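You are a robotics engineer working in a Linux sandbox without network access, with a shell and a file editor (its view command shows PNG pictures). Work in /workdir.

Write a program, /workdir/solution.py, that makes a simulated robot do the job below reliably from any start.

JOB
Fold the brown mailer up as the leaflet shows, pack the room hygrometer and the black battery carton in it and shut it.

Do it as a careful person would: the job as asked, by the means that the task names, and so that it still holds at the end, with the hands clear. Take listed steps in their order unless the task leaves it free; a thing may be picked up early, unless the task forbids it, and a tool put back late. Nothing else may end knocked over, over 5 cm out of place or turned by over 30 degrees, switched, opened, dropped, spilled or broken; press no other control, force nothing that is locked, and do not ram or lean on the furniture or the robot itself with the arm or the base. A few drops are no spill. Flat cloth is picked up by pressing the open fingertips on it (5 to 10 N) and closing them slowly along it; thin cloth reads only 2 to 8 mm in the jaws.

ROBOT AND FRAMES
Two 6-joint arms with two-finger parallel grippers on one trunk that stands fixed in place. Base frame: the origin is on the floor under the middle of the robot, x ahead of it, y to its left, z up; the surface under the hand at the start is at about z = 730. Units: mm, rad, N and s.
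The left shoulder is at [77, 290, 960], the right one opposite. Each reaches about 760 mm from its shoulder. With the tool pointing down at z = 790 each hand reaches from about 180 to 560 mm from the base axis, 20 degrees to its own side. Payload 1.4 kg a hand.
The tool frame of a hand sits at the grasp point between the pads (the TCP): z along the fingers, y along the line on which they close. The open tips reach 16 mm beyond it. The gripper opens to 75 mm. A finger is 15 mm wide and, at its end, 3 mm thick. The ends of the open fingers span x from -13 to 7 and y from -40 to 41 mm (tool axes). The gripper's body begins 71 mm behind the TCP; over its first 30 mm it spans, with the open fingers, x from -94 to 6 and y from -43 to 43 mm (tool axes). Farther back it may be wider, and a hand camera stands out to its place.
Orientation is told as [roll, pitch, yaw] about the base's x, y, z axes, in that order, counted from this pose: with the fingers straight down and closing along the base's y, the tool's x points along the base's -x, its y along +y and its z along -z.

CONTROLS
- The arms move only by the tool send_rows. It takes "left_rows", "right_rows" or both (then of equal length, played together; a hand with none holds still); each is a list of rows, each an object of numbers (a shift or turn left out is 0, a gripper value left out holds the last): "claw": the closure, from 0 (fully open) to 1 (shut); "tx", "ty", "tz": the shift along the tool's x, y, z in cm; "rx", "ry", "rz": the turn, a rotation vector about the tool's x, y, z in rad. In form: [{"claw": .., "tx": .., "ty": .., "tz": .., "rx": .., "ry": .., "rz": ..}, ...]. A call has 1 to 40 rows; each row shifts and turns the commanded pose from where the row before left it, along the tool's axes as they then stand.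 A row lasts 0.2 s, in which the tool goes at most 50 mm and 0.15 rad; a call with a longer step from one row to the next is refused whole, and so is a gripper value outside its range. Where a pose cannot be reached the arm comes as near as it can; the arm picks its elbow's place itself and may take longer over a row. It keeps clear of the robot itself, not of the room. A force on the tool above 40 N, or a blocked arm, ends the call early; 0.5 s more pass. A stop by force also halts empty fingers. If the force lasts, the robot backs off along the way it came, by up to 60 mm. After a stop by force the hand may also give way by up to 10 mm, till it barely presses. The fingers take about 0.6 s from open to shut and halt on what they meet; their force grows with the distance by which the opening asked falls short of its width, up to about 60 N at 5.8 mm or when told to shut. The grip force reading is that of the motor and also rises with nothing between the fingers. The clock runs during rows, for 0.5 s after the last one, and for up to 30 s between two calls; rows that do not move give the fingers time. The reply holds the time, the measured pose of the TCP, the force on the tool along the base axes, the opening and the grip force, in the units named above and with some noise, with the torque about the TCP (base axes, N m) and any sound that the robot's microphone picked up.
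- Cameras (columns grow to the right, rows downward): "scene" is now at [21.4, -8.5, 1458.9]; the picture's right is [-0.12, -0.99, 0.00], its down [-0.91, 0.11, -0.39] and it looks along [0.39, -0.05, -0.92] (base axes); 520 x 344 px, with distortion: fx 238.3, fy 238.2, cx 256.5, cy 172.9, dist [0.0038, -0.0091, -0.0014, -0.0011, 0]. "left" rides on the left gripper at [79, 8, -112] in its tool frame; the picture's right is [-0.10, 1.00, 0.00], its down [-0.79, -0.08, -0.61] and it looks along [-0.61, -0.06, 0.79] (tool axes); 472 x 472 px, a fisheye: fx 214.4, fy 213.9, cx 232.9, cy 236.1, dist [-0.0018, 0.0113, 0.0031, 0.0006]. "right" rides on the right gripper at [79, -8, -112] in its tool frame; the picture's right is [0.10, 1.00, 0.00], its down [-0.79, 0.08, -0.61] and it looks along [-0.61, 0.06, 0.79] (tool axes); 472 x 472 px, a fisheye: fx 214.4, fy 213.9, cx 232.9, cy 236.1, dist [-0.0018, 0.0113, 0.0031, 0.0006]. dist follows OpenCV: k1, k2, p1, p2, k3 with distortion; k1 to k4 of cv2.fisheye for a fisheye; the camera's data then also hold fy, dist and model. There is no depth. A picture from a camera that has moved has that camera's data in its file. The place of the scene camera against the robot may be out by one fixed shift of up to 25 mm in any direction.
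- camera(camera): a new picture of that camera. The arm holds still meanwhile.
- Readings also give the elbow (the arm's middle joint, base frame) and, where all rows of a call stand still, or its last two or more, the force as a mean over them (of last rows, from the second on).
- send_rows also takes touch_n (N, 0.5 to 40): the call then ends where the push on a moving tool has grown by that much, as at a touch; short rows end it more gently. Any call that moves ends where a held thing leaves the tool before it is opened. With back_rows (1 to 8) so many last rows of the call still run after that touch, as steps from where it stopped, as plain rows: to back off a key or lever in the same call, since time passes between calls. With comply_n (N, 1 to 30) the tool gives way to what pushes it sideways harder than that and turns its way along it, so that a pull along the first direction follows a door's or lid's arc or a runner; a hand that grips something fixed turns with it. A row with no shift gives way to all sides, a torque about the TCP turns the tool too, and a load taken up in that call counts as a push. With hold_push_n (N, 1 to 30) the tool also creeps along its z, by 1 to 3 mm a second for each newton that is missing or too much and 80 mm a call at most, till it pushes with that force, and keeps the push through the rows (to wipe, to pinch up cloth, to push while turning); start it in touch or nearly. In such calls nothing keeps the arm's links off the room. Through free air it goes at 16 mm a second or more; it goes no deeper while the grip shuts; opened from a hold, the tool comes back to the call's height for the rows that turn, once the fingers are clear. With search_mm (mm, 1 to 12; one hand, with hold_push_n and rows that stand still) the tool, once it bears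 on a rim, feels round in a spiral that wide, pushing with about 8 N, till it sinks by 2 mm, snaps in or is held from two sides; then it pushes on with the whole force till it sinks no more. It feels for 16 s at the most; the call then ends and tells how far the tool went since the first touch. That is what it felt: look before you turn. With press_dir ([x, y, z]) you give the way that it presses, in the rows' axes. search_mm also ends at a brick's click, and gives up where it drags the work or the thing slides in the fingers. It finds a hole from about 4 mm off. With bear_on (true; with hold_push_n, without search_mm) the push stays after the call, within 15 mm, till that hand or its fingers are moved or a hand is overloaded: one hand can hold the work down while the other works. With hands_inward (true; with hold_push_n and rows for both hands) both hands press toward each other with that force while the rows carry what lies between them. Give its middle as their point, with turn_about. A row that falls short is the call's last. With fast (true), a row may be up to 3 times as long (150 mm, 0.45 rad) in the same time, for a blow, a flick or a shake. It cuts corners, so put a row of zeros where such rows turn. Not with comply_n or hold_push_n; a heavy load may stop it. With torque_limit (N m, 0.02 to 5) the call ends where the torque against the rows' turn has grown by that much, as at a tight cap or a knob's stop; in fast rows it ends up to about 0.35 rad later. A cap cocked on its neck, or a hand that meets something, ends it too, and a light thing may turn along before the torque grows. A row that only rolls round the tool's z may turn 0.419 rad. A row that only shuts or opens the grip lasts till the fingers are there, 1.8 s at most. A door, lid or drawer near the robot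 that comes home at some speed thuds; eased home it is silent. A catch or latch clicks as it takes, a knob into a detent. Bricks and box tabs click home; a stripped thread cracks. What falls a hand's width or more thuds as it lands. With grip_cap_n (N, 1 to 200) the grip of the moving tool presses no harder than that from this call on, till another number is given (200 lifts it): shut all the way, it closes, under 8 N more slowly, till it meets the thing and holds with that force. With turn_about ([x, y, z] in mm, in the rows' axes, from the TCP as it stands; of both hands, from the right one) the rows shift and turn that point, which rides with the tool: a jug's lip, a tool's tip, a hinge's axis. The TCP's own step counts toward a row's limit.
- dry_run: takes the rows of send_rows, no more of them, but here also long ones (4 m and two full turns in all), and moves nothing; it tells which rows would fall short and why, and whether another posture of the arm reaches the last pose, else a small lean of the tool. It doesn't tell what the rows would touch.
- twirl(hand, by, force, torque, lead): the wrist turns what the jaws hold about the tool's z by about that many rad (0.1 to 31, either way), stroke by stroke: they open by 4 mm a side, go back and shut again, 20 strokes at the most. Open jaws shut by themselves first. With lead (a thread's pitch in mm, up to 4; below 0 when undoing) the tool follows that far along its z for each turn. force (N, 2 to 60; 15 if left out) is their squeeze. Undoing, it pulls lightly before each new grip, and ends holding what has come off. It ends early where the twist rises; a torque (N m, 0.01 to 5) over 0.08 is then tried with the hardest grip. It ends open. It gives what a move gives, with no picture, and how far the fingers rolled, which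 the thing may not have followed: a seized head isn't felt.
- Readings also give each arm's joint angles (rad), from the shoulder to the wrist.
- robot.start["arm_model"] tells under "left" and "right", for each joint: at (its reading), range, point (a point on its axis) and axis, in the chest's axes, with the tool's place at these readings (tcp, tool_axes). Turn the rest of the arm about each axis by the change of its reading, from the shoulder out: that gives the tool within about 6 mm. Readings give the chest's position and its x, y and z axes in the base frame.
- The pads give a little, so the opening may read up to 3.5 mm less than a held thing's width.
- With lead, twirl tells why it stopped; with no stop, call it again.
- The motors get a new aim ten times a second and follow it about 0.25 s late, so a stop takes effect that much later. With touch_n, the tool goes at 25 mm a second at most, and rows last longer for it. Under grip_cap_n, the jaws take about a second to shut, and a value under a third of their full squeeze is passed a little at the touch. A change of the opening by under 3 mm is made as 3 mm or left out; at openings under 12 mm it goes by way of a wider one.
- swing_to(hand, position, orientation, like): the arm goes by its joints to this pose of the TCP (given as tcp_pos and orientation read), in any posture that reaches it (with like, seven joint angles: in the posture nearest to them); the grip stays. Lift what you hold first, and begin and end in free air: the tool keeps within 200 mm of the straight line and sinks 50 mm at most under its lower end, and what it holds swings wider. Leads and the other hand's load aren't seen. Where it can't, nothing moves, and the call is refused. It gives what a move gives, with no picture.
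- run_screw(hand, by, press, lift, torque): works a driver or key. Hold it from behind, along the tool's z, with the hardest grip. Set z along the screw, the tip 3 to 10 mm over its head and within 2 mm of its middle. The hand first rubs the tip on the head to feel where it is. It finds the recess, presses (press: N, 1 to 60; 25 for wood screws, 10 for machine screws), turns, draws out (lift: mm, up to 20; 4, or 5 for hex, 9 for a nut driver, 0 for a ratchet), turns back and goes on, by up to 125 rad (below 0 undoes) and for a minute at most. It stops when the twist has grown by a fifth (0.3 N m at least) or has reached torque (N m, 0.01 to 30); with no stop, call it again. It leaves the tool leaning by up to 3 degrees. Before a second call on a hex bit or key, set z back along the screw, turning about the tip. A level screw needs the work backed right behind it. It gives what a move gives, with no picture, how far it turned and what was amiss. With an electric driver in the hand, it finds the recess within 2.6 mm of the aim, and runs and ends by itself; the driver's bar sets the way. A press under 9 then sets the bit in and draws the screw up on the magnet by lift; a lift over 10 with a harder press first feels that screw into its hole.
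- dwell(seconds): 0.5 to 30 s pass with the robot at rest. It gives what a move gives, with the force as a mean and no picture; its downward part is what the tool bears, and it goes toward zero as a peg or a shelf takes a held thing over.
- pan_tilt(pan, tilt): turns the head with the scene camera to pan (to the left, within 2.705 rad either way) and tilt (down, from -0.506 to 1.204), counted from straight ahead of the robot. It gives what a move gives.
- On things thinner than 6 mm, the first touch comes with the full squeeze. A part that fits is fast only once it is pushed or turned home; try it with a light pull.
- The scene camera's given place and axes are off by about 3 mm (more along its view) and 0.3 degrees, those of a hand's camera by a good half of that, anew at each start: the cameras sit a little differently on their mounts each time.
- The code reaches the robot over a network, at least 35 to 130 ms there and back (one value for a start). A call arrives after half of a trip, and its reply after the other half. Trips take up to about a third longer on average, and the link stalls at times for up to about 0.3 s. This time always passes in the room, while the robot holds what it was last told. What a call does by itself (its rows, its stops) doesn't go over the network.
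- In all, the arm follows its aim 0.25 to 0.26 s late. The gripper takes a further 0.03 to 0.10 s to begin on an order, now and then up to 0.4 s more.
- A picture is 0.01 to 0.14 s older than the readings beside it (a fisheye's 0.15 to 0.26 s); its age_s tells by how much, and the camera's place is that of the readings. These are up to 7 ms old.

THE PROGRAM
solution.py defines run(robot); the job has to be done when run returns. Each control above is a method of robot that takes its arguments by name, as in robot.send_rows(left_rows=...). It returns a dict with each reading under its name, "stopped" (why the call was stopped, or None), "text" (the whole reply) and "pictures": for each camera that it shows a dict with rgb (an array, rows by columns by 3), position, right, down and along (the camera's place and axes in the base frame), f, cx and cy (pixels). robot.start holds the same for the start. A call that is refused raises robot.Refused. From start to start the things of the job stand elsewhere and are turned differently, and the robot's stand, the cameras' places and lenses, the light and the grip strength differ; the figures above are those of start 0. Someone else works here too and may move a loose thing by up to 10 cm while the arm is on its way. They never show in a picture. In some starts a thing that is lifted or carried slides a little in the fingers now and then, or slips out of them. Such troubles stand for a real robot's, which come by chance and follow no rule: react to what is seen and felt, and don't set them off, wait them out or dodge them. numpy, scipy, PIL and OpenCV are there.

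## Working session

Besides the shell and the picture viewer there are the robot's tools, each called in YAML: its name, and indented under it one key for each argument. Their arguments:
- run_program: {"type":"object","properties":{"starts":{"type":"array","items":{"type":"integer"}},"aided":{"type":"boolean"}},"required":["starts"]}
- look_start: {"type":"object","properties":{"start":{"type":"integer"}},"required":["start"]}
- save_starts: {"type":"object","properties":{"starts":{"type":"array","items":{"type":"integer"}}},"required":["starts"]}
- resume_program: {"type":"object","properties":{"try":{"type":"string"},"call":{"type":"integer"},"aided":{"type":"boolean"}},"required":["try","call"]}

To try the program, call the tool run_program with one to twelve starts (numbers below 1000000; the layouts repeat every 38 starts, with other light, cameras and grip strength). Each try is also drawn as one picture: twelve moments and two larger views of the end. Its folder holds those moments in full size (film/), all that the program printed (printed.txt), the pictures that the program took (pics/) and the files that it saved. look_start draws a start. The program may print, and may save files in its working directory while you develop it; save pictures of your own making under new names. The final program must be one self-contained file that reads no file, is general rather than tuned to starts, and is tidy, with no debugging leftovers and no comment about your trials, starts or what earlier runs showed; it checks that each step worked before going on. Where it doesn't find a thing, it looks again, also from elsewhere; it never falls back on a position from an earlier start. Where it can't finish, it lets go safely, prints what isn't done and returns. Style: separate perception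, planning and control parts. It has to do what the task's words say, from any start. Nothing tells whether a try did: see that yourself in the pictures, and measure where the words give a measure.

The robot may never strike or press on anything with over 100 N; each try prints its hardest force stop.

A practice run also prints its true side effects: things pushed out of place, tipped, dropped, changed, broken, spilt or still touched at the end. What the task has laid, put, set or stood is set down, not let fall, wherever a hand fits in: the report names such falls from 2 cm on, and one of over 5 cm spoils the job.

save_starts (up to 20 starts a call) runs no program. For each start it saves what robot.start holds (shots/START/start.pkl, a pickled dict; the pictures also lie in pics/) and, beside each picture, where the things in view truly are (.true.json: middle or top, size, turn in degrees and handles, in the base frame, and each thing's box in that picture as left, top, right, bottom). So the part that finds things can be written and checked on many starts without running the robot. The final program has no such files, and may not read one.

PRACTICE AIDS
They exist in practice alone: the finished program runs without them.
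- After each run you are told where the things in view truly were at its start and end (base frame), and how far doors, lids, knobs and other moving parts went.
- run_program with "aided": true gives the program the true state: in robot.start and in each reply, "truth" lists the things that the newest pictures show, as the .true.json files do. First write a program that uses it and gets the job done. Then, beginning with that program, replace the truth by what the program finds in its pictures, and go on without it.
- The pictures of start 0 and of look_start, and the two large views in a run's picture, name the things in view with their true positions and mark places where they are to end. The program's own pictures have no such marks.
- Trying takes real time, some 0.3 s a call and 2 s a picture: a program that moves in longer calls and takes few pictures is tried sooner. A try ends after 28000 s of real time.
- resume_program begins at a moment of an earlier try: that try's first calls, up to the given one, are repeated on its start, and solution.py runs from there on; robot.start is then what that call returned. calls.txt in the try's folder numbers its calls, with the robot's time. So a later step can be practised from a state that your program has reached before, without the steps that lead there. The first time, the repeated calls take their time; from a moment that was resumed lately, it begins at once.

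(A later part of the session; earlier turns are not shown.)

```bash
cd /workdir && cat src/g_job.py
```

```text
from f_steps import *

# ============================================================================================
# The job: its stages, their checks and the way back from trouble
# ============================================================================================


class Job:
    def __init__(self, rig):
        self.rig, self.done = rig, []
        self.first_hand, self.wall_hand = "left", None

    @property
    def folds(self):
        return self.rig.belief.folds

    def better_place(self, needs):
        """Where the box should go for the next step; None if it lies well enough."""
        table, belief = self.rig.table(), self.rig.belief
        cost, place = needs.best_place(table, belief)
        near = norm((place - belief.place)[:2]) < 10 and abs(wrapped(place[2] - belief.place[2])) < 3.5
        return None if near or needs.cost_here(table, belief) < cost + 5 else place

    def shift(self, needs, *holders):
        for _ in range(3):
            place = self.better_place(needs)
            if place is None:
                return
            if len(holders) == 1:
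                self.rig.park(OTHER[holders[0]])
            carry(self.rig, holders, place)

    def lay_out(self, hand):
        """Drags the blank to where this hand can work on the front wall."""
        belief, idle = self.rig.belief, 0
        for _ in range(8):
            before, place = belief.place, self.better_place(pinch_needs(hand))
            if place is None or idle == 2:
                break
            drag(self.rig, *next_drag(belief, self.rig.table(), place))
            idle += int(norm(belief.place - before) < 5)
        self.rig.park(OTHER[hand])

    def survey(self):
        rig = self.rig
        rig.park(*SIDE)
        for tilt in (1.1, 0.95, 1.2):
            rig.robot.pan_tilt(pan=0, tilt=tilt)
            rig.overview = rig.picture("scene")
            guesses = blank_guesses(rig.top_view("scene", rig.overview, *WHOLE_TABLE))
            rig.belief.move_to(guesses[0], 25, 4)
            if rig.look("scene", picture=rig.overview, places=guesses):
                spots = {item: spot_item(rig, "scene", item, picture=rig.overview) for item in (HYGROMETER, CARTON)}
                rig.first_seen = placed(BLANK, rig.belief.place), [item.corners(spot) for item, spot in spots.items() if spot is not None]
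                return
        raise Trouble("the mailer was not found")

    def raise_front(self):
        rig = self.rig
        costs = {hand: pinch_needs(hand).best_place(rig.table(), rig.belief)[0] for hand in SIDE}
        hand = self.first_hand = min(costs, key=costs.get)
        for _ in range(7):
            self.lay_out(hand)
            if pinch_front(rig, hand) > 55:
                return
        raise Trouble("the front wall does not stay up")

    def set_front(self):
        rig = self.rig
        if self.folds["F"] < 55:
            self.raise_front()
        hand, goal = self.first_hand, 148
        if self.better_place(ear_needs(OTHER[hand])) is not None:
            rest = hold_front(rig, hand)
            self.shift(ear_needs(OTHER[hand]), hand)
            leave_front(rig, hand, rest)
        pin_blank(rig, OTHER[hand])
        for _ in range(4):
            rest = press_front(rig, hand, goal)
            if rest > 84.7:
                return let_go(rig, OTHER[hand], 90)
            goal += min(4, (85.5 - rest) / 0.65)
        raise Trouble("the front wall does not stay upright")

    def fold_ears(self, hand, last):
        rig, holder = self.rig, OTHER[hand]
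        rig.park(hand)
        rest = hold_front(rig, holder)
        self.shift(ear_needs(hand), holder)
        for name, fold in (("fe", fold_front_ear), ("be", fold_back_ear)):
            if not any(self.folds[hand[0] + name] > 78 or fold(rig, hand) > 78 for _ in range(3)):
                raise Trouble("an ear does not stay folded")
        self.shift(raise_needs() if last else ear_needs(holder), holder)
        leave_front(rig, holder, rest)

    def first_ears(self):
        self.fold_ears(OTHER[self.first_hand], False)

    def second_ears(self):
        self.fold_ears(self.first_hand, True)

    def first_wall(self):
        rig, hand = self.rig, OTHER[self.first_hand]
        rig.park(OTHER[hand])
        hold_back_ear(rig, hand)
        turn_back(rig, hand)
        while self.folds["B"] < UPRIGHT - 10:
            hand = OTHER[hand]
            hold_back_ear(rig, hand)
            self.shift(roll_needs(), hand, OTHER[hand])
            let_go(rig, OTHER[hand])
            turn_back(rig, hand)
        clamp_ears(rig, OTHER[hand])
        roll_in(rig, hand)
        self.wall_hand = hand
        leave_wall(rig, hand)
        let_go(rig, OTHER[hand], 100)

    def second_wall(self):
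        rig, hand = self.rig, OTHER[self.wall_hand]
        hold_wall(rig, self.wall_hand)
        self.shift(roll_needs(), self.wall_hand)
        roll_in(rig, hand)
        leave_wall(rig, hand)
        self.shift(shut_needs(), self.wall_hand)
        leave_wall(rig, self.wall_hand)

    def pack(self, item):
        rig = self.rig
        for _ in range(5):
            rig.park(*SIDE)
            rig.search()
            spot = find_item(rig, item)
            target = in_box_frame(rig.belief, spot)
            hand = "left" if target[0] < 0 else "right"
            if lies_inside(item, target):
                return
            if abs(target[0]) < HALF_LENGTH and abs(target[1]) < HALF_WIDTH:
                nudge(rig, hand, item, target)
            else:
                put_in(rig, hand, item, pick(rig, hand, item, spot))
        raise Trouble(f"the {item.name} does not lie in the box")

    def pack_hygrometer(self):
        self.pack(HYGROMETER)

    def pack_carton(self):
        self.pack(CARTON)

    def fold_wings(self):
        rig = self.rig
        rig.park(*SIDE)
        for hand in ("right", "left"):
            hold_lid(rig, OTHER[hand])
            if not any(self.folds[hand[0] + "w"] > 80 or fold_wing(rig, hand) > 80 for _ in range(3)):
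                raise Trouble("a wing does not stay folded")
            let_go(rig, OTHER[hand], 80)
            rig.park("left")

    def tuck_in(self):
        rig = self.rig
        if min(self.folds["lw"], self.folds["rw"]) < 75:
            self.fold_wings()
        hold_wing(rig, "left")
        if self.folds["T"] < 30:
            crease_tuck(rig, "right")
        wedge_tuck(rig, "right")
        leave_wing(rig, "left")
        swing_lid(rig, "right")

    def shut(self):
        rig = self.rig
        if self.folds["L"] < 62:
            self.tuck_in()
        else:
            rig.approach("right", over_lid("right"))
        if not any(press_lid(rig, "right", force) for force in (12, 18)):
            raise Trouble("the lid does not stay shut")
        rig.park(*SIDE)

    STAGES = [
        (survey, "finding the mailer", []),
        (raise_front, "raising the front wall", ["F"]),
        (set_front, "setting the front wall upright", ["F"]),
        (first_ears, "folding the ears of one side", ["F", "lfe", "lbe", "rfe", "rbe"]),
        (second_ears, "folding the ears of the other side", ["F", "lfe", "lbe", "rfe", "rbe"]),
        (first_wall, "rolling one side wall", ["F", "B", "lo", "ro"]),
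        (second_wall, "rolling the other side wall", ["lo", "ro"]),
        (pack_hygrometer, "packing the hygrometer", ["L"]),
        (pack_carton, "packing the battery carton", ["L"]),
        (fold_wings, "folding the lid's wings", ["L", "lw", "rw"]),
        (shut, "shutting the lid", ["L", "T"]),
    ]

    def attempt(self, stage, title, unsure):
        """Runs a stage; after trouble the hands draw back and it starts again from what is then seen."""
        for again in range(4):
            try:
                if again and unsure:
                    take_stock(self.rig, unsure)
                stage(self)
                return True
            except (Trouble, self.rig.robot.Refused) as trouble:
                self.report(f"Trouble in {title}: {trouble}")
            for hand in sorted(SIDE, key=lambda hand: self.rig.gap(hand) < 12 and self.rig.squeeze(hand) > 20):
                withdraw(self.rig, hand)
        return False

    report = staticmethod(print)

    def run(self):
        for stage, title, unsure in self.STAGES:
            if title not in self.done:
                if not self.attempt(stage, title, unsure):
                    break
                self.done.append(title)
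        undone = [title for _, title, _ in self.STAGES if title not in self.done]
        self.report("Not done: " + "; ".join(undone) if undone else "The mailer is folded, packed and shut.")


def run(robot):
    Job(Rig(robot)).run()
```

```bash
cd /workdir && cat src/e_control.py && sed -n 322,350p src/f_steps.py
```

```text
from d_plan import *

# ============================================================================================
# Control: keyframes in the box frame, played on soft joints
# ============================================================================================

PARKED = {hand: vec(270, 480 * side, 970) for hand, side in SIDE.items()}


class Trouble(Exception):
    """A step did not go as planned."""


def joint_play(points):
    """The dead band of each joint; the shoulder's grows with the lever of the arm's weight."""
    return vec(0.003, 0.003 + norm((points[4] - points[1])[:2]) / 22000, 0.012, 0.011, 0.010, 0.010)


class Arm:
    """What one arm has been told. Its command leads the wanted joint angles by the bend that the
    wanted force causes and by the friction's dead band, and it keeps off the trunk."""

    def __init__(self, hand, reply):
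        self.hand, self.gap, self.tip = hand, OPEN, TIP
        self.restart(*read_pose(reply, hand))

    def restart(self, p, axes):
        self.command = p, axes
        self.q = self.wanted = self.loaded = solve_joints(self.hand, p, axes)
        self.drift, self.bias, self.force = np.zeros(6), np.zeros(6), NO_FORCE

    def lead(self, q, force, tip):
        loaded, play = q + self.bias + bend(self.hand, q, force, tip), joint_play(chain(self.hand, q)[2])
        self.drift = np.clip(self.drift + (loaded - self.loaded) / 0.002, -1, 1)
        self.wanted, self.loaded, self.force, self.tip = q, loaded, force, tip
        p, axes = chain(self.hand, np.clip(loaded + self.drift * play, JOINT_LOW + 0.01, JOINT_HIGH - 0.01))[:2]
        for _ in range(3):
            gap, away = trunk_gap(self.hand, p, axes)
            p = p + away * max(0, 3 - gap)
        return p, axes

    def rows_needed(self, p, axes):
        return max(norm(p - self.command[0]) / 49, norm(rotvec_of(self.command[1].T @ axes)) / 0.147)

    def rows_to(self, p, axes, gap, count):
        start, start_axes = self.command
        spin, rows = rotvec_of(start_axes.T @ axes) / count, []
        for k in range(count):
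            shift = (start_axes @ turn(spin * k)).T @ (p - start) / count / 10
            rows.append(dict(zip(("tx", "ty", "tz", "rx", "ry", "rz", "claw"), map(float, [*shift, *spin, np.clip(1 - gap / OPEN, 0, 1)]))))
        self.command, self.gap = (p, axes), gap
        return rows


class Rig:
    """The robot, with what is believed about it and about the box."""

    def __init__(self, robot):
        self.robot, self.reply, self.belief = robot, robot.start, Belief()
        self.arms = {hand: Arm(hand, robot.start) for hand in SIDE}
        self.clicks, self.strength, self.overview, self.first_seen = 0, 0.0, None, None
        self.laden, self.last_seen = None, {}

    def in_box(self, hand, q, tip):
        p, axes = self.belief.true_pose(hand, q)
        return self.belief.axes.T @ (p + axes @ tip - self.belief.origin), self.belief.axes.T @ axes

    def where(self, hand, tip=None):
        arm = self.arms[hand]
        return self.in_box(hand, arm.q, arm.tip if tip is None else tip)

    def aim(self, hand, tip=None):
        arm = self.arms[hand]
        return self.in_box(hand, arm.wanted, arm.tip if tip is None else tip)

    def gap(self, hand):
        return self.reply[hand + "_finger_gap"]

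    def height(self, hand):
        return self.reply[hand + "_tcp_pos"][2]

    def squeeze(self, hand):
        return self.reply[hand + "_finger_force"]

    def force(self, hand):
        """The force that the hand has been told to push with."""
        return self.belief.axes.T @ self.arms[hand].force

    def push(self, hand):
        """The force with which the hand is measured to press down."""
        return self.reply[hand + "_force"][2]

    def torque(self, hand):
        return self.belief.axes.T @ self.reply[hand + "_wrist_torque"]

    def joints(self, hand, p, axes, tip=TIP):
        axes = self.belief.axes @ axes
        return self.belief.joints_for(hand, self.belief.origin + self.belief.axes @ p - axes @ tip, axes,
                                      self.arms[hand].wanted)

    def joints_near(self, hand, p, axes, tip, q):
        """Joint angles within the limits and off the trunk that bring the tip to p, with the tool a little tilted."""
        def miss(q):
            there, turned_axes = self.in_box(hand, q, tip)
            crowding = max(0, 5 - trunk_gap(hand, *chain(hand, q)[:2])[0])
            return np.r_[there - p, 30 * rotvec_of(axes.T @ turned_axes), crowding]

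        low, high = self.belief.limits(hand) + vec(0.02, -0.02)[:, None]
        best = least_squares(miss, np.clip(q, low, high), bounds=(low, high), max_nfev=25)
        if norm(best.fun[:3]) > 4 or norm(best.fun[3:6]) > 30 * rad(20):
            raise Trouble(f"the {hand} hand cannot reach far enough")
        return best.x

    def reaches(self, hand, key, margin=0.04):
        tip = self.arms[hand].tip if key.tip is None else key.tip
        return bool(joint_margin(self.joints(hand, key.p, key.axes, tip), self.belief.limits(hand)) > margin)

    def plan(self, hand, keys):
        """One state of the arm for each row: joints, force, tip and gap."""
        arm, states = self.arms[hand], []
        q, force, tip, gap = arm.wanted, arm.force, arm.tip, arm.gap

        def reach(p, axes):
            joints = self.joints(hand, p, axes, tip)
            if joint_margin(joints, self.belief.limits(hand)) > 0.02 and trunk_gap(hand, *chain(hand, joints)[:2])[0] > 0:
                return joints
            return self.joints_near(hand, p, axes, tip, q if joints is None else joints)

        for key in keys:
            tip = tip if key.tip is None else vec(*key.tip)
            p, axes = self.in_box(hand, q, tip)
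            shift = np.zeros(3) if key.p is None else vec(*key.p) - p
            spin = np.zeros(3) if key.axes is None else rotvec_of(axes.T @ key.axes)
            push = np.zeros(3) if key.force is None else self.belief.axes @ vec(*key.force) - force
            widen = 0 if key.gap is None else key.gap - gap
            stride = reach(p + shift, axes @ turn(spin)) - q
            count = key.rows or int(np.ceil(max(0.1, norm(shift) / (35 if key.swing else key.pace), norm(spin) / 0.12,
                                                norm(push) / 5, np.abs(stride).max() / 0.12)))
            for t in np.arange(1, count + 1) / count:
                joints = q + stride * t if key.swing else reach(p + shift * t, axes @ turn(spin * t))
                states.append((joints, force + push * t, tip, gap + widen * t))
            q, force, gap = q + stride, force + push, gap + widen
        return states

    def play(self, keys, rest=1, carrying=False, **options):
        """Plays keyframes for one or both hands, then rests for some rows. Card that slides in the
        jaws ends a call early, and so does a jolt. Unless something is being carried, the rest is then
        played on; after a stop by force only once, and only if the hands are still on their way."""
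        plans = {hand: self.plan(hand, keys[hand]) for hand in keys}
        swinging = [hand for hand in keys if any(key.swing for key in keys[hand])]
        for hand in swinging:
            self.arms[hand].bias, self.belief.residue[hand] = np.zeros(6), np.zeros(6)
        k, length, least, jolts = 0, max(map(len, plans.values())) + rest, 1, int(not swinging)
        while k < length:
            rows, played = {hand: [] for hand in plans}, []
            while k < length and len(played) < 32:
                states = {hand: plan[min(k, len(plan) - 1)] for hand, plan in plans.items()}
                goals = {hand: self.arms[hand].lead(*states[hand][:3]) for hand in plans}
                count = int(np.ceil(max(least, *(self.arms[hand].rows_needed(*goals[hand]) for hand in plans))))
                for hand in plans:
                    rows[hand] += self.arms[hand].rows_to(*goals[hand], states[hand][3], count)
                k, least = k + 1, 1
                played += [k] * count
            stop = self.send(rows, options)
            if not stop:
                continue
            for hand, arm in self.arms.items():
                if hand in keys or self.reply["stopped"]:
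                    arm.command = read_pose(self.reply, hand)
            row = re.search(r"row (\d+)", stop)
            k = min(played[min(int(row[1]), len(played)) - 1] if row else k, length - 1)
            astray = max(norm(chain(hand, plan[min(k, len(plan) - 1)][0])[0] - self.arms[hand].command[0])
                         for hand, plan in plans.items())
            slid = "left the tool" in stop
            if carrying or not (slid or row and jolts and astray < 20):
                for hand in keys:
                    self.arms[hand].restart(*read_pose(self.reply, hand))
                raise Trouble(stop)
            least, jolts, options = 4, jolts - (not slid), {}
            plans = {hand: plans.get(hand) or self.plan(hand, [Key()]) for hand in SIDE}

    def send(self, rows, options):
        """Returns why the rows were cut short, if they were."""
        self.read(self.robot.send_rows(**{hand + "_rows": rows[hand] for hand in rows}, **options))
        return self.reply["stopped"] or ("a pose was out of reach" if "out of reach" in self.reply["text"] else None)

    def read(self, reply):
        self.reply = reply
        self.clicks += len(re.findall(r"heard:.*click", reply["text"]))
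        self.strength = max(self.strength, *map(self.squeeze, SIDE))
        for hand, arm in self.arms.items():
            q = solve_joints(hand, *read_pose(reply, hand))
            arm.q = arm.wanted if q is None else q

    def move(self, hand, *keys, **options):
        self.play({hand: keys}, **options)

    def trim(self, hand, *keys, **options):
        """Moves on from rest in free air, making up for what the arm now lags."""
        arm = self.arms[hand]
        arm.bias = arm.bias + 0.7 * np.clip(arm.wanted - arm.q, -0.02, 0.02)
        self.move(hand, *(keys or [Key()]), **options)

    def follow(self, hand, key, **options):
        """Like trim, under load: it also makes up for what the load bends the arm."""
        arm = self.arms[hand]
        arm.bias = np.clip(arm.bias + 0.8 * (arm.wanted - arm.q), -0.16, 0.16)
        self.move(hand, key, **options)

    def park(self, *hands):
        """Swings hands out to the sides, where they hide nothing and are in nobody's way."""
        box, keys = self.belief.axes, {}
        for hand in hands:
            p, axes = self.aim(hand, TIP)
            aside = Key(at(hand, 250, min(p[1], -10), max(p[2], 110)), axes, tip=TIP)
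            keys[hand] = [hover(box.T @ (PARKED[hand] - self.belief.origin), box.T @ TOOL_DOWN)]
            if self.belief.folds["B"] > 30 and abs(p[0]) < 250 and self.reaches(hand, aside):
                keys[hand].insert(0, aside)
        self.play(keys)

    def home(self, hand):
        """Parks a hand by the robot's own swing, which also tells where its command stands."""
        self.read(self.robot.swing_to(hand=hand, position=PARKED[hand].tolist(), orientation=[0, 0, 0]))
        self.arms[hand].restart(*(read_pose(self.reply, hand) if self.reply["stopped"] else (PARKED[hand], TOOL_DOWN)))

    def picture(self, name):
        return self.robot.camera(camera=name)["pictures"][name]

    def view(self, name, picture):
        if name not in SIDE:
            return View(picture)
        tcp, axes = read_pose(self.reply, name)
        mount = self.belief.mount
        if mount[name] is None and self.gap(name) > OPEN - 0.6:
            mount[name] = mount_offset(picture, tcp, axes)
        return View(picture, tcp, 0.0 if mount[name] is None else axes @ mount[name])

    def look(self, name, guesses=({},), picture=None, places=None):
        """Updates the belief from a picture, trying each guess at the folds and at the box's place."""
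        view = self.view(name, picture or self.picture(name))
        q = self.arms[name].q if name in SIDE else None
        noise = 0.3 if q is None else 1 + norm(self.arms[name].force) / 10
        return self.belief.update(name, view, q, noise, guesses, places or [self.belief.place])

    def see(self, hand, guesses=({},)):
        """Looks with a hand's camera; where the box is not as believed, searches ever farther."""
        picture = self.picture(hand)
        fit = self.look(hand, guesses, picture)
        if not fit:
            self.belief.disturb(12, 4)
            fit = self.look(hand, guesses, picture)
        if not fit:
            afar = self.search(guesses)
            fit = self.look(hand, guesses, picture) or afar
        return fit

    def search(self, guesses=({},)):
        """Finds the box again with the scene camera."""
        picture, here = self.picture("scene"), self.belief.place
        self.belief.disturb(20, 7)
        around = [here + vec(x, y, yaw) for x in range(-100, 101, 50) for y in range(-100, 101, 50) for yaw in (-15, 0, 15)]
        fit = self.look("scene", guesses, picture) or self.look("scene", guesses[:1], picture, around)
        if not fit:
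            raise Trouble("the mailer was not found")
        return fit

    def approach(self, hand, key, *before, guesses=({},)):
        """Swings to a pose in free air and looks from there; follows the box if it has been moved."""
        for _ in range(3):
            self.move(hand, *before, key)
            self.see(hand, guesses)
            if norm(self.where(hand)[0] - key.p) < 20:
                return
            before = ()

    def top_view(self, name, picture, corner, cell, shape):
        if name in SIDE:
            view, error = self.view(name, picture), self.belief.arm_error(name, self.arms[name].q)
        else:
            view, error = View(picture), self.belief.mean[self.belief.ERROR[name]]
        return TopView(view.placed(vec(0, 0, 0, *error)), view.rgb, corner, cell, shape)

    def table(self):
        return Table(self.top_view("scene", self.overview, *WHOLE_TABLE), *self.first_seen)
            measure(rig, hand, "B", UPRIGHT)
    rig.approach(hand, hover(spot + 15 * UP - 85 * axes[:, 2], axes))
    rig.trim(hand, Key(spot + 12 * UP, gap=40), rest=2)
    rig.look(hand)
    rig.trim(hand, Key(spot + 5 * UP, gap=16, rows=3), Key(spot, force=-4 * UP, rows=2), rest=2)
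    grip(rig, hand, thickest=7)
    rig.move(hand, Key(force=-10 * UP))
    let_go(rig, holder)
    check_back(rig, holder)


def check_back(rig, hand):
    rig.belief.expect(3, F=rig.belief.folds["F"], B=UPRIGHT)
    look_along(rig, hand, [{}, {"B": 70}, {"B": 48}])
    if rig.belief.folds["B"] < 84:
        raise Trouble("the back wall slipped in the grip")


def lift_outer_wall(rig, hand):
    """Sets the lowest crease of a side wall whose other creases are bent already."""
    name = hand[0] + "o"
    reach_under(rig, hand, 195, 150, -8)
    keys = [push_on(name, {}, angle, *at(hand, 150, -8, 0)[:2]) for angle in (25, 45, 65, 80, 92)]
    rig.move(hand, *(Key(p, force=5 * way) for p, way in keys), rest=4)
    rig.move(hand, Key(at(hand, 200, -8, 25), force=NO_FORCE))
    rig.belief.expect(8, **{name: 48})


def watch_wall(rig, hand, guesses=({},)):
```

```bash
cd /workdir && cat src/d_plan.py
```

```text
from c_find import *

# ============================================================================================
# Planning: hand poses in the box frame, and where on the table the box should lie
# ============================================================================================

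OPEN = 75.0
UPRIGHT = 88.0
PINCH_U, FRONT_LEVER = 84.0, 50.0
TIP = vec(1, 0, 16)
NO_FORCE = np.zeros(3)
TRUNK_X, TRUNK_Z = 156.0, (798.0, 857.0)
HAND_BALLS = np.array([(x, side * y, z, radius) for side in (-1, 1) for x, y, z, radius in (
    (0, 37, 1, 18), (0, 46, -27, 17), (-29, 36, -30, 25), (-87, 54, -63, 18), (-56, 43, -57, 29), (0, 52, -58, 21),
    (-81, 33, -94, 12))] + [(96, 2, -122, 14), (93, 20, -102, 4), (84, 2, -137, 11), (94, 20, -126, 12),
                            (-44, 0, -141, 36), (-44, 0, -175, 34)], float)


class Key:
    """A keyframe: the tool's point `tip` at p with these axes, pushing with `force`, the jaws at `gap`.
    What is left out stays. The way there is straight, or by the joints with swing."""

    def __init__(self, p=None, axes=None, force=None, gap=None, tip=None, rows=None, pace=20, swing=False):
        self.p, self.axes, self.force, self.gap, self.tip = p, axes, force, gap, tip
        self.rows, self.pace, self.swing = rows, pace, swing


def hover(p, axes, tip=TIP):
    """A pose in free air with the jaws open."""
    return Key(p, axes, NO_FORCE, OPEN, tip, swing=True)


def at(hand, u, v, z):
    """A point on this hand's side of the box."""
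    return vec(-SIDE[hand] * u, v, z)


def sided(hand, yaw, out=0.0, lean_v=0.0):
    """Like tool, mirrored for the left hand; out leans the hand away from the middle of the box."""
    return tool(-SIDE[hand] * yaw, SIDE[hand] * out, lean_v)


def finger(axes, gap, toward, x=5):
    """The end of the finger that lies toward a direction, as a point of the tool."""
    return vec(x, np.sign(axes[:, 1] @ toward) * gap / 2, 16)


def turned(p, axes, pivot, rotation, force=None):
    return Key(pivot + rotation @ (p - pivot), rotation @ axes, force)


def push_on(name, folds, angle, u, v):
    """The point behind a panel at this fold angle where a fingertip pushes it, and the push's way."""
    folds = {**folds, name: angle}
    return on_panel(name, folds, u, v, -4.5), panel_frames(folds)[0][INDEX[name]][:, 2]


def front_point(u, height, angle, off=0.0):
    return on_panel("F", {"F": angle}, u, -HALF_WIDTH - height, off)


def pinch_axes(hand, lean, out=30):
    """The jaws across the front wall's free edge, leaning toward the lid."""
    return about(-X, lean) @ sided(hand, 90, out)


def front_grip(hand, v=-HALF_WIDTH, z=28):
    return Key(at(hand, 72, v, z), sided(hand, 90, 28), tip=TIP)


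def pin_key(hand):
    return Key(at(hand, 90, 92, CARD), sided(hand, 90, 20), tip=TIP)


def front_push_key(hand, angle, force=0.0):
    """The near fingertip of the open jaws behind the front wall, at the end pushing mostly down."""
    axes, way = sided(hand, 90, 26), about(-X, angle + 12) @ UP
    return Key(front_point(-68 * SIDE[hand], FRONT_LEVER, angle, -CARD / 2), axes, force * way, OPEN, finger(axes, OPEN, -Y, 6), rows=3)


def front_ear_key(hand, folds, angle, force=0.0, height=22):
    p, way = push_on(hand[0] + "fe", folds, angle, *at(hand, EAR_U + 45, -HALF_WIDTH - height, 0)[:2])
    return Key(p, sided(hand, np.interp(angle, (0, 180), (-55, 90)), 22), force * way, tip=TIP)


def back_ear_key(hand, folds, angle, force=0.0):
    p, way = push_on(hand[0] + "be", folds, angle, *at(hand, EAR_U + 40, HALF_WIDTH + 25, 0)[:2])
    return Key(p, sided(hand, 0, np.interp(angle, (90, 170), (48, 25)), np.interp(angle, (60, 150), (18, 0))), force * way, tip=TIP)


def back_ear_grip(hand, folds, lean):
    p = on_panel(hand[0] + "be", folds, *at(hand, EAR_U + 42, HALF_WIDTH + 24, 0)[:2])
    return Key(p, sided(hand, 0, -3, lean), tip=vec(-2, 0, 6))


def side_view(hand):
    """A pose from which the hand's camera looks along the front and the back wall."""
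    return hover(at(hand, 160, -20, 120), sided(hand, 90, 28))


def wall_grip(hand, v=-8.0, z=14.0):
    return Key(at(hand, 104.5, v, z), sided(hand, 0, 0, 21), tip=TIP)


def side_wall(hand, *angles):
    """The three creases of a side wall at these angles."""
    return dict(zip((hand[0] + part for part in "oti"), angles))


def rolled_folds(hand, angle):
    """A side wall when its inner wall has turned by this angle."""
    outer, top = np.interp(angle, (0, 50, 104), (0, 36, 90)), np.interp(angle, (0, 50, 104, 195, 270), (0, 7, 7, 95, 90))
    return side_wall(hand, outer, top, angle - outer - top)


def roll_key(hand, angle):
    """The inner finger rolls the side wall over the ears; in the end the outer finger backs it."""
    folds, name = rolled_folds(hand, angle), hand[0] + "i"
    p, way = on_panel(name, folds, *at(hand, 226, -8, 0)[:2], -1.4), panel_frames(folds)[0][INDEX[name]][:, 2]
    gap, out = np.interp(angle, (50, 110, 150), (0, 64, OPEN)), 45
    if angle >= 170:
        span = at(hand, 110, -8, 18) - p
        gap, out = min(OPEN, norm(span)), deg(np.arctan2(-span[2], abs(span[0]))) * np.interp(angle, (235, 265), (1, 0))
    force = np.interp(angle, (0, 100, 125, 180, 240), (1, 2, 4, 5, 0))
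    return Key(p, sided(hand, 0, out, 21), force * way, gap, vec(0, -SIDE[hand] * gap / 2, 16), rows=3)


def prop_key(hand, angle, force=0.0):
    """The outer finger behind the outer wall; the inner finger is high over a wall that is partly rolled."""
    p, way = push_on(hand[0] + "o", {}, angle, *at(hand, HALF_LENGTH + 50, -8, 0)[:2])
    return Key(p + 3 * way, sided(hand, 0, 60, 15), force * way, OPEN, vec(0, SIDE[hand] * OPEN / 2, 16), rows=3)


def curl_key(hand, angle):
    """The outer finger keeps the outer wall upright while the inner finger turns the inner wall to this angle."""
    outer = at(hand, 109, -8, np.interp(angle, (180, 260), (44, 22)))
    span = outer - at(hand, 105 + 40 * np.cos(rad(angle)), -8, 70 + 40 * np.sin(rad(angle)))
    gap, out = norm(span), deg(np.arctan2(-span[2], abs(span[0]))) * np.interp(angle, (235, 265), (1, 0))
    force = at(hand, -4, 0, np.interp(angle, (180, 210), (0, -2)))
    return Key(outer, sided(hand, 0, out, 21), force, gap, vec(0, SIDE[hand] * gap / 2, 16), rows=3)


def set_down_key(hand, out, z, length=70):
    """The hand over the place in the box for an item of this length."""
    return Key(at(hand, 76 - length / 2, -7, z), sided(hand, 90, out, 6), tip=TIP)


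def lid_grip(hand, folds):
    return Key(on_panel("L", folds, *at(hand, 62, 241, 0)[:2]), sided(hand, 90, 45), tip=TIP)


def wing_key(hand, folds, angle, force=0.0):
    name, spot = hand[0] + "w", at(hand, WING_U + 42, 214, 0)[:2]
    p, way = push_on(name, folds, angle, *spot)[0], push_on(name, folds, angle - 10, *spot)[1]
    axes = sided(hand, np.interp(angle, (0, 60, 170), (70, 60, 0)), np.interp(angle, (0, 90, 170), (45, 40, 15)),
                 np.interp(angle, (60, 160), (0, 48)))
    return Key(p, axes, force * way, tip=TIP)


def wing_angle(hand, folds, p):
    """The angle of a wing that a fingertip at p backs."""
    turns, shifts = panel_frames(folds)
    u, _, inward = turns[INDEX["L"]].T @ (p - shifts[INDEX["L"]])
    return wrapped(deg(np.arctan2(inward, -SIDE[hand] * u - WING_U)) - 90) + 96


def wing_grip(hand, folds):
    """The jaws on the low rim of a folded wing, where they are clear of the tuck flap."""
    name = hand[0] + "w"
    return Key(on_panel(name, {**folds, name: 90}, *at(hand, WING_U + 32, 172, 0)[:2]), sided(hand, 0, 0, 70), tip=TIP)


def wing_hover(hand, folds, aside=0):
    key = wing_grip(hand, folds)
    return hover(key.p - 44 * key.axes[:, 2] + at(hand, aside, 0, 12), key.axes)


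def tuck_point(lid, tuck, u, out, off=-CARD / 2):
    """A point on the tuck flap, so far out from its crease; the lid's angle counts from upright."""
    return on_panel("T", {"B": 90, "L": lid, "T": tuck}, u, HALF_WIDTH + WALL + LID + out, off)


def crease_key(hand, lid, tuck, gap=0.0):
    """The tuck flap in the jaws, turned about its crease."""
    p = tuck_point(lid, tuck, -60 * SIDE[hand], 30, 0)
    return Key(p, about(X, lid + tuck) @ sided(hand, 90, 48), gap=gap, tip=vec(5, 0, 16))


def wedge_key(hand, lid, tuck, lean, slack=0.0, force=0.0):
    """One fingertip on the tuck flap; the other is `slack` behind the lid."""
    upright, p = sided(hand, 90, np.interp(lid, (20, 70), (45, 25))), tuck_point(lid, tuck, 0, 40)
    across, behind = about(X, lean) @ Y, about(X, lid) @ Y
    gap = min(OPEN, (tuck_point(lid, 0, 0, 0) - p) @ behind / (across @ behind) + slack)
    return Key(p, about(X, lean) @ upright, -force * UP, gap, finger(upright, gap, -Y), rows=2)


def over_lid(hand):
    """One fingertip high over the nearly shut lid."""
    axes = about(X, 8) @ sided(hand, 90, 25)
    return hover(vec(0, -22, 150), axes, finger(axes, OPEN, UP))


def outline_points(names, step=15):
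    """Points along the outlines of these panels as they lie flat."""
    outlines = [np.array(PANELS[name][1], float) for name in names]
    return np.concatenate([np.linspace(a, b, int(norm(b - a) / step) + 2)
                           for outline in outlines for a, b in zip(outline, np.roll(outline, 1, 0))])


BLANK = outline_points(NAMES)
SIDE_WALLS = outline_points(["base", "lo", "li", "ro", "ri"])
BOX_AND_WINGS = np.r_[outline_points(["base"]), [(-152, HALF_WIDTH), (152, HALF_WIDTH)]]


def hand_balls(hand, tcp, axes):
    return tcp + HAND_BALLS[:, :3] @ (axes * vec(1, SIDE[hand], 1)).T, HAND_BALLS[:, 3]


def trunk_gap(hand, tcp, axes):
    """How much nearer to the trunk the robot would let its hand come, and the way away from it."""
    centres, radii = hand_balls(hand, tcp, axes)
    away = (centres - np.clip(centres, (0, 0, TRUNK_Z[0]), (TRUNK_X, 0, TRUNK_Z[1]))) * vec(1, 0, 1)
    depth = np.minimum(TRUNK_X - centres[:, 0], TRUNK_Z[1] - centres[:, 2]) * ~away.any(1)
    gaps = norm(away, axis=1) - depth - radii
    return gaps.min(), unit(away[gaps.argmin()] + 1e-3 * X)


def ease(belief, place, hand, key):
    """How far a pose is from the arm's limits and from the trunk, in mm, with the box at this place."""
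    box = about(UP, place[2])
    axes = box @ key.axes
    tcp = vec(*place[:2], TABLE_Z) + box @ key.p - axes @ key.tip
    q = solve_joints(hand, tcp, axes)
    q = None if q is None else belief.joints_for(hand, tcp, axes, q)
    if q is None:
        return -100.0
    told = q if key.force is None else q + bend(hand, q, box @ key.force, key.tip)
    gaps = [trunk_gap(hand, *chain(hand, joints)[:2])[0] for joints in (q, told)]
    return min(200 * joint_margin(q, belief.limits(hand)), gaps[0], gaps[1] + 10)


class Needs:
    """What a step asks of the box's place: poses within easy reach, room around the footprint
    and the wrists, and the table under the points that are pressed on."""

    def __init__(self, poses, footprint, pressed, room=20.0, skew=45):
        self.poses, self.footprint, self.pressed, self.room = poses, footprint, np.array(pressed, float), room
        self.yaws = range(-90 - skew, -89 + skew, 5)
        self.wrists = np.array([(key.p - key.axes @ (key.tip + WRIST))[:2] for _, key in poses])

    def table_cost(self, table, place, least_room=-np.inf):
        room = max(table.room(placed(self.footprint, place)).min(), least_room)
        overhang = table.edge + 12 - placed(self.pressed, place)[:, 0].min()
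        crowding = 115 - table.room(placed(self.wrists, place), tall=True).min()
        return 12 * max(0, 1 - room / self.room) + 1.5 * max(0, 4 - room) + 2 * max(0, overhang) + max(0, crowding)

    def reach_cost(self, belief, place):
        least = min(ease(belief, place, hand, key) for hand, key in self.poses)
        return 0.6 * max(0, 30 - least) + 3 * max(0, 10 - least)

    def cost_here(self, table, belief):
        """The flat blank fits where it lies already, however tightly."""
        least_room = 12 if self.footprint is BLANK else -np.inf
        askew = max(0, abs(wrapped(belief.place[2] + 90)) - 45)
        return self.table_cost(table, belief.place, least_room) + self.reach_cost(belief, belief.place) + askew

    def best_place(self, table, belief):
        """The cost and the place (x, y, yaw) of the best choice; near and square places are preferred."""
        here, choices = belief.place, []
        for place in (vec(x, y, yaw) for x in range(280, 450, 10) for y in range(-140, 141, 20) for yaw in self.yaws):
            effort = 0.02 * norm(place[:2] - here[:2]) + 0.04 * abs(wrapped(place[2] - here[2])) + 0.1 * abs(place[2] + 90)
            choices.append((effort + self.table_cost(table, place), place))
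        best = np.inf, here
        for cost, place in sorted(choices, key=lambda choice: choice[0]):
            if cost >= best[0]:
                break
            best = min(best, (cost + self.reach_cost(belief, place), place), key=lambda choice: choice[0])
        return best


def strokes_toward(table, here, goal, most):
    """The cheapest ends for one drag that turns the blank by so many degrees at most, with their costs."""
    spin = wrapped(goal[2] - here[2])
    share = min(1, most / max(abs(spin), 1))
    end = here + share * vec(*(goal - here)[:2], spin)

    def cost(shift):
        rooms = [table.room(placed(BLANK, here + t * (end + shift - here))).min() for t in (0.25, 0.5, 0.75, 1)]
        return 0.05 * norm(shift) + sum(max(0, 15 - room) for room in rooms) + (share < 1) * (4 + 0.15 * (45 - most))

    shifts = [vec(x, y, 0) for x in range(-60, 61, 20) for y in range(-80, 81, 20)] if share < 1 else [np.zeros(3)]
    return sorted(((cost(shift), end + shift) for shift in shifts), key=lambda stroke: stroke[0])[:8]


class Nook:
    """A corner in the flat blank's rim: a fingertip's spot on the table, the way in, and the degrees
    by which a push may stray from that way."""

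    def __init__(self, u, v, way, stray):
        self.spot, self.way, self.stray = vec(u, v, 0), unit(vec(*way, 0)), stray

    def miss(self, other):
        return max(0, deg(np.arccos(self.way @ unit(other.spot - self.spot))) - self.stray + 10)


NOOKS = [nook for s in (-1, 1) for nook in (
    Nook(174 * s, -70, (-s, 1), 45), Nook(174 * s, 70, (-s, -1), 45), Nook(128 * s, 137, (-s, -0.35), 70),
    Nook(101 * s, 258, (-s, -0.7), 35))]


def drag_grips(belief, table, end):
    """For each hand a nook and its axes, so that the two can take the blank between them to the end place.
    Fingers that point away from the robot would dig in as they go."""
    places = belief.place, end
    halfway = about(UP, -places[0][2] - wrapped(end[2] - places[0][2]) / 2)
    square, shift = about(UP, -90) @ halfway, halfway @ vec(*(end - belief.place)[:2], 0)

    def option(hand, nook):
        spots, choices = np.array([placed(nook.spot[:2] - 10 * nook.way[:2], place) for place in places]), []
        for lean in (-10, -2, 6, 14):
            axes = square @ sided(hand, 45, 4, lean)
            least = min(ease(belief, place, hand, Key(nook.spot + z * UP, axes, tip=TIP)) for place in places for z in (0, 70))
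            merit = min(least, table.room(spots).min(), spots[:, 0].min() - table.edge, 30) - 0.5 * (lean + 10)
            choices.append((merit, nook, axes, spots))
        return max(choices, key=lambda choice: choice[0])

    def merit(left, right):
        apart = (left[3] - right[3])[:, 1].min() - 190
        pulling = np.clip(-(left[1].way + right[1].way) @ shift, 0, 15)
        return min(left[0], right[0], apart / 2) - 0.5 * max(left[1].miss(right[1]), right[1].miss(left[1])) - pulling

    nooks = [nook for nook in NOOKS if nook.spot[1] > 0 or belief.folds["F"] < 15]
    lefts, rights = ([option(hand, nook) for nook in nooks] for hand in SIDE)
    pair = max(((left, right) for left in lefts for right in rights if left[1] is not right[1]), key=lambda pair: merit(*pair))
    return merit(*pair), {hand: choice[1:3] for hand, choice in zip(SIDE, pair)}


def next_drag(belief, table, goal):
    """The grips and the end place of the next drag toward a goal: a long one if the hands are at ease in it."""
    strokes = [stroke for most in (45, 30, 15) for stroke in strokes_toward(table, belief.place, goal, most)]
    best = np.inf, None, None
    for cost, end in sorted(strokes, key=lambda stroke: stroke[0]):
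        if cost < best[0]:
            merit, grips = drag_grips(belief, table, end)
            best = min(best, (cost + 0.5 * max(0, 20 - merit), grips, end), key=lambda choice: choice[0])
    return best[1:]


def slide_keys(belief, place, p, axes, push=NO_FORCE, friction=0.0):
    """Takes a hand along with the box to a place, keeping up its push and overcoming its friction."""
    shift, spin = belief.axes.T @ vec(*(place - belief.place)[:2], 0), wrapped(place[2] - belief.place[2])
    shares = np.linspace(0, 1, int(max(norm(shift) / 10, abs(spin) / 3)) + 2)
    turns = [about(UP, spin * share) for share in shares]
    path = [rotation @ p + shift * share for rotation, share in zip(turns, shares)]
    return [Key(b, rotation @ axes, rotation @ push + friction * unit(b - a), rows=1)
            for rotation, a, b in zip(turns[1:], path, path[1:])]


BASE_CORNERS = [(u, v) for u in (-HALF_LENGTH, HALF_LENGTH) for v in (-HALF_WIDTH, HALF_WIDTH)]
EARS_IN = dict(lfe=90, rfe=90, lbe=90, rbe=90)


def pinch_needs(hand):
    start, end = pinch_axes(hand, -4), pinch_axes(hand, 36)
    poses = [Key(at(hand, PINCH_U, -140, z), start, -force * UP, tip=finger(start, OPEN, -Y, 6)) for z, force in ((0, 22), (30, 0))]
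    poses += [Key(front_point(PINCH_U * -SIDE[hand], 51, 130), end, tip=TIP), front_grip(hand, -92, 60)]
    return Needs([(hand, key) for key in poses], BLANK, [at(hand, PINCH_U, -144, 0)[:2]])


def ear_needs(hand):
    poses = [(OTHER[hand], front_grip(OTHER[hand], -76, 60)), (hand, front_ear_key(hand, {"F": 90}, -24)),
             (hand, hover(at(hand, 198, HALF_WIDTH + 25, 20), back_ear_key(hand, {}, 25).axes)), (hand, back_ear_key(hand, {}, 168))]
    return Needs(poses, BLANK, BASE_CORNERS)


def raise_needs():
    poses = []
    for hand in SIDE:
        grip = back_ear_grip(hand, EARS_IN, 4)
        raised = turned(grip.p, grip.axes, HALF_WIDTH * Y, about(X, 42))
        poses += [(hand, grip), (hand, Key(raised.p, raised.axes, tip=grip.tip))]
    return Needs(poses, BLANK, BASE_CORNERS)


def roll_needs():
    poses = [(hand, key) for hand in SIDE for key in (wall_grip(hand), *(roll_key(hand, a) for a in (20, 120, 200)))]
    return Needs(poses, np.r_[SIDE_WALLS, [(-90, 220), (90, 220)]], BASE_CORNERS, skew=10)


def shut_needs():
    folds = {"B": 90}
    poses = [(hand, key) for hand in SIDE for key in (
        wall_grip(hand), set_down_key(hand, 10, 100), lid_grip(hand, folds), wing_key(hand, folds, -25), wing_key(hand, folds, 170))]
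    poses += [("left", wing_hover("left", folds)), ("right", crease_key("right", 2, 76)),
              ("right", wedge_key("right", 0, 30, 0, OPEN)), ("right", wedge_key("right", 75, 120, 49))]
    return Needs(poses, BOX_AND_WINGS, BASE_CORNERS, room=80.0, skew=10)


def grasp_axes(hand, yaw, out):
    return about(UP, yaw + 90 * SIDE[hand]) @ sided(hand, 90, out)


def grasp_choice(belief, hand, item, spot):
    """For an item at spot (u, v, yaw): the tool's turn against it, its outward lean and the width gripped."""
    choices = []
    for spin in (0, 90, 180, 270):
        width = item.size[spin % 180 // 90]
        for out in (10, 0, 20, 30) if width < OPEN - 12 else ():
            axes = grasp_axes(hand, spot[2] + spin, out)
            keys = [Key(vec(*spot[:2], z), axes, tip=TIP) for z in (0, 70)]
            least = min(ease(belief, belief.place, hand, key) for key in keys)
            centres, radii = hand_balls(hand, keys[0].p - axes @ TIP, axes)
            room = (norm(centres[:, None, :2] - BOX_AND_WINGS[-2:], axis=2) - radii[:, None]).min()
            choices.append((min(least, 40) + min(room, 25) - 0.4 * abs(out - 10) - 0.8 * width, spin, out, width))
    return max(choices)[1:]


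def lies_inside(item, spot):
    """Whether an item at spot (u, v, yaw) lies in the box, clear of where the wings and the tuck flap go."""
    return bool((np.abs(item.corners(spot) - vec(0, 6)) < vec(92, 64)).all())
```

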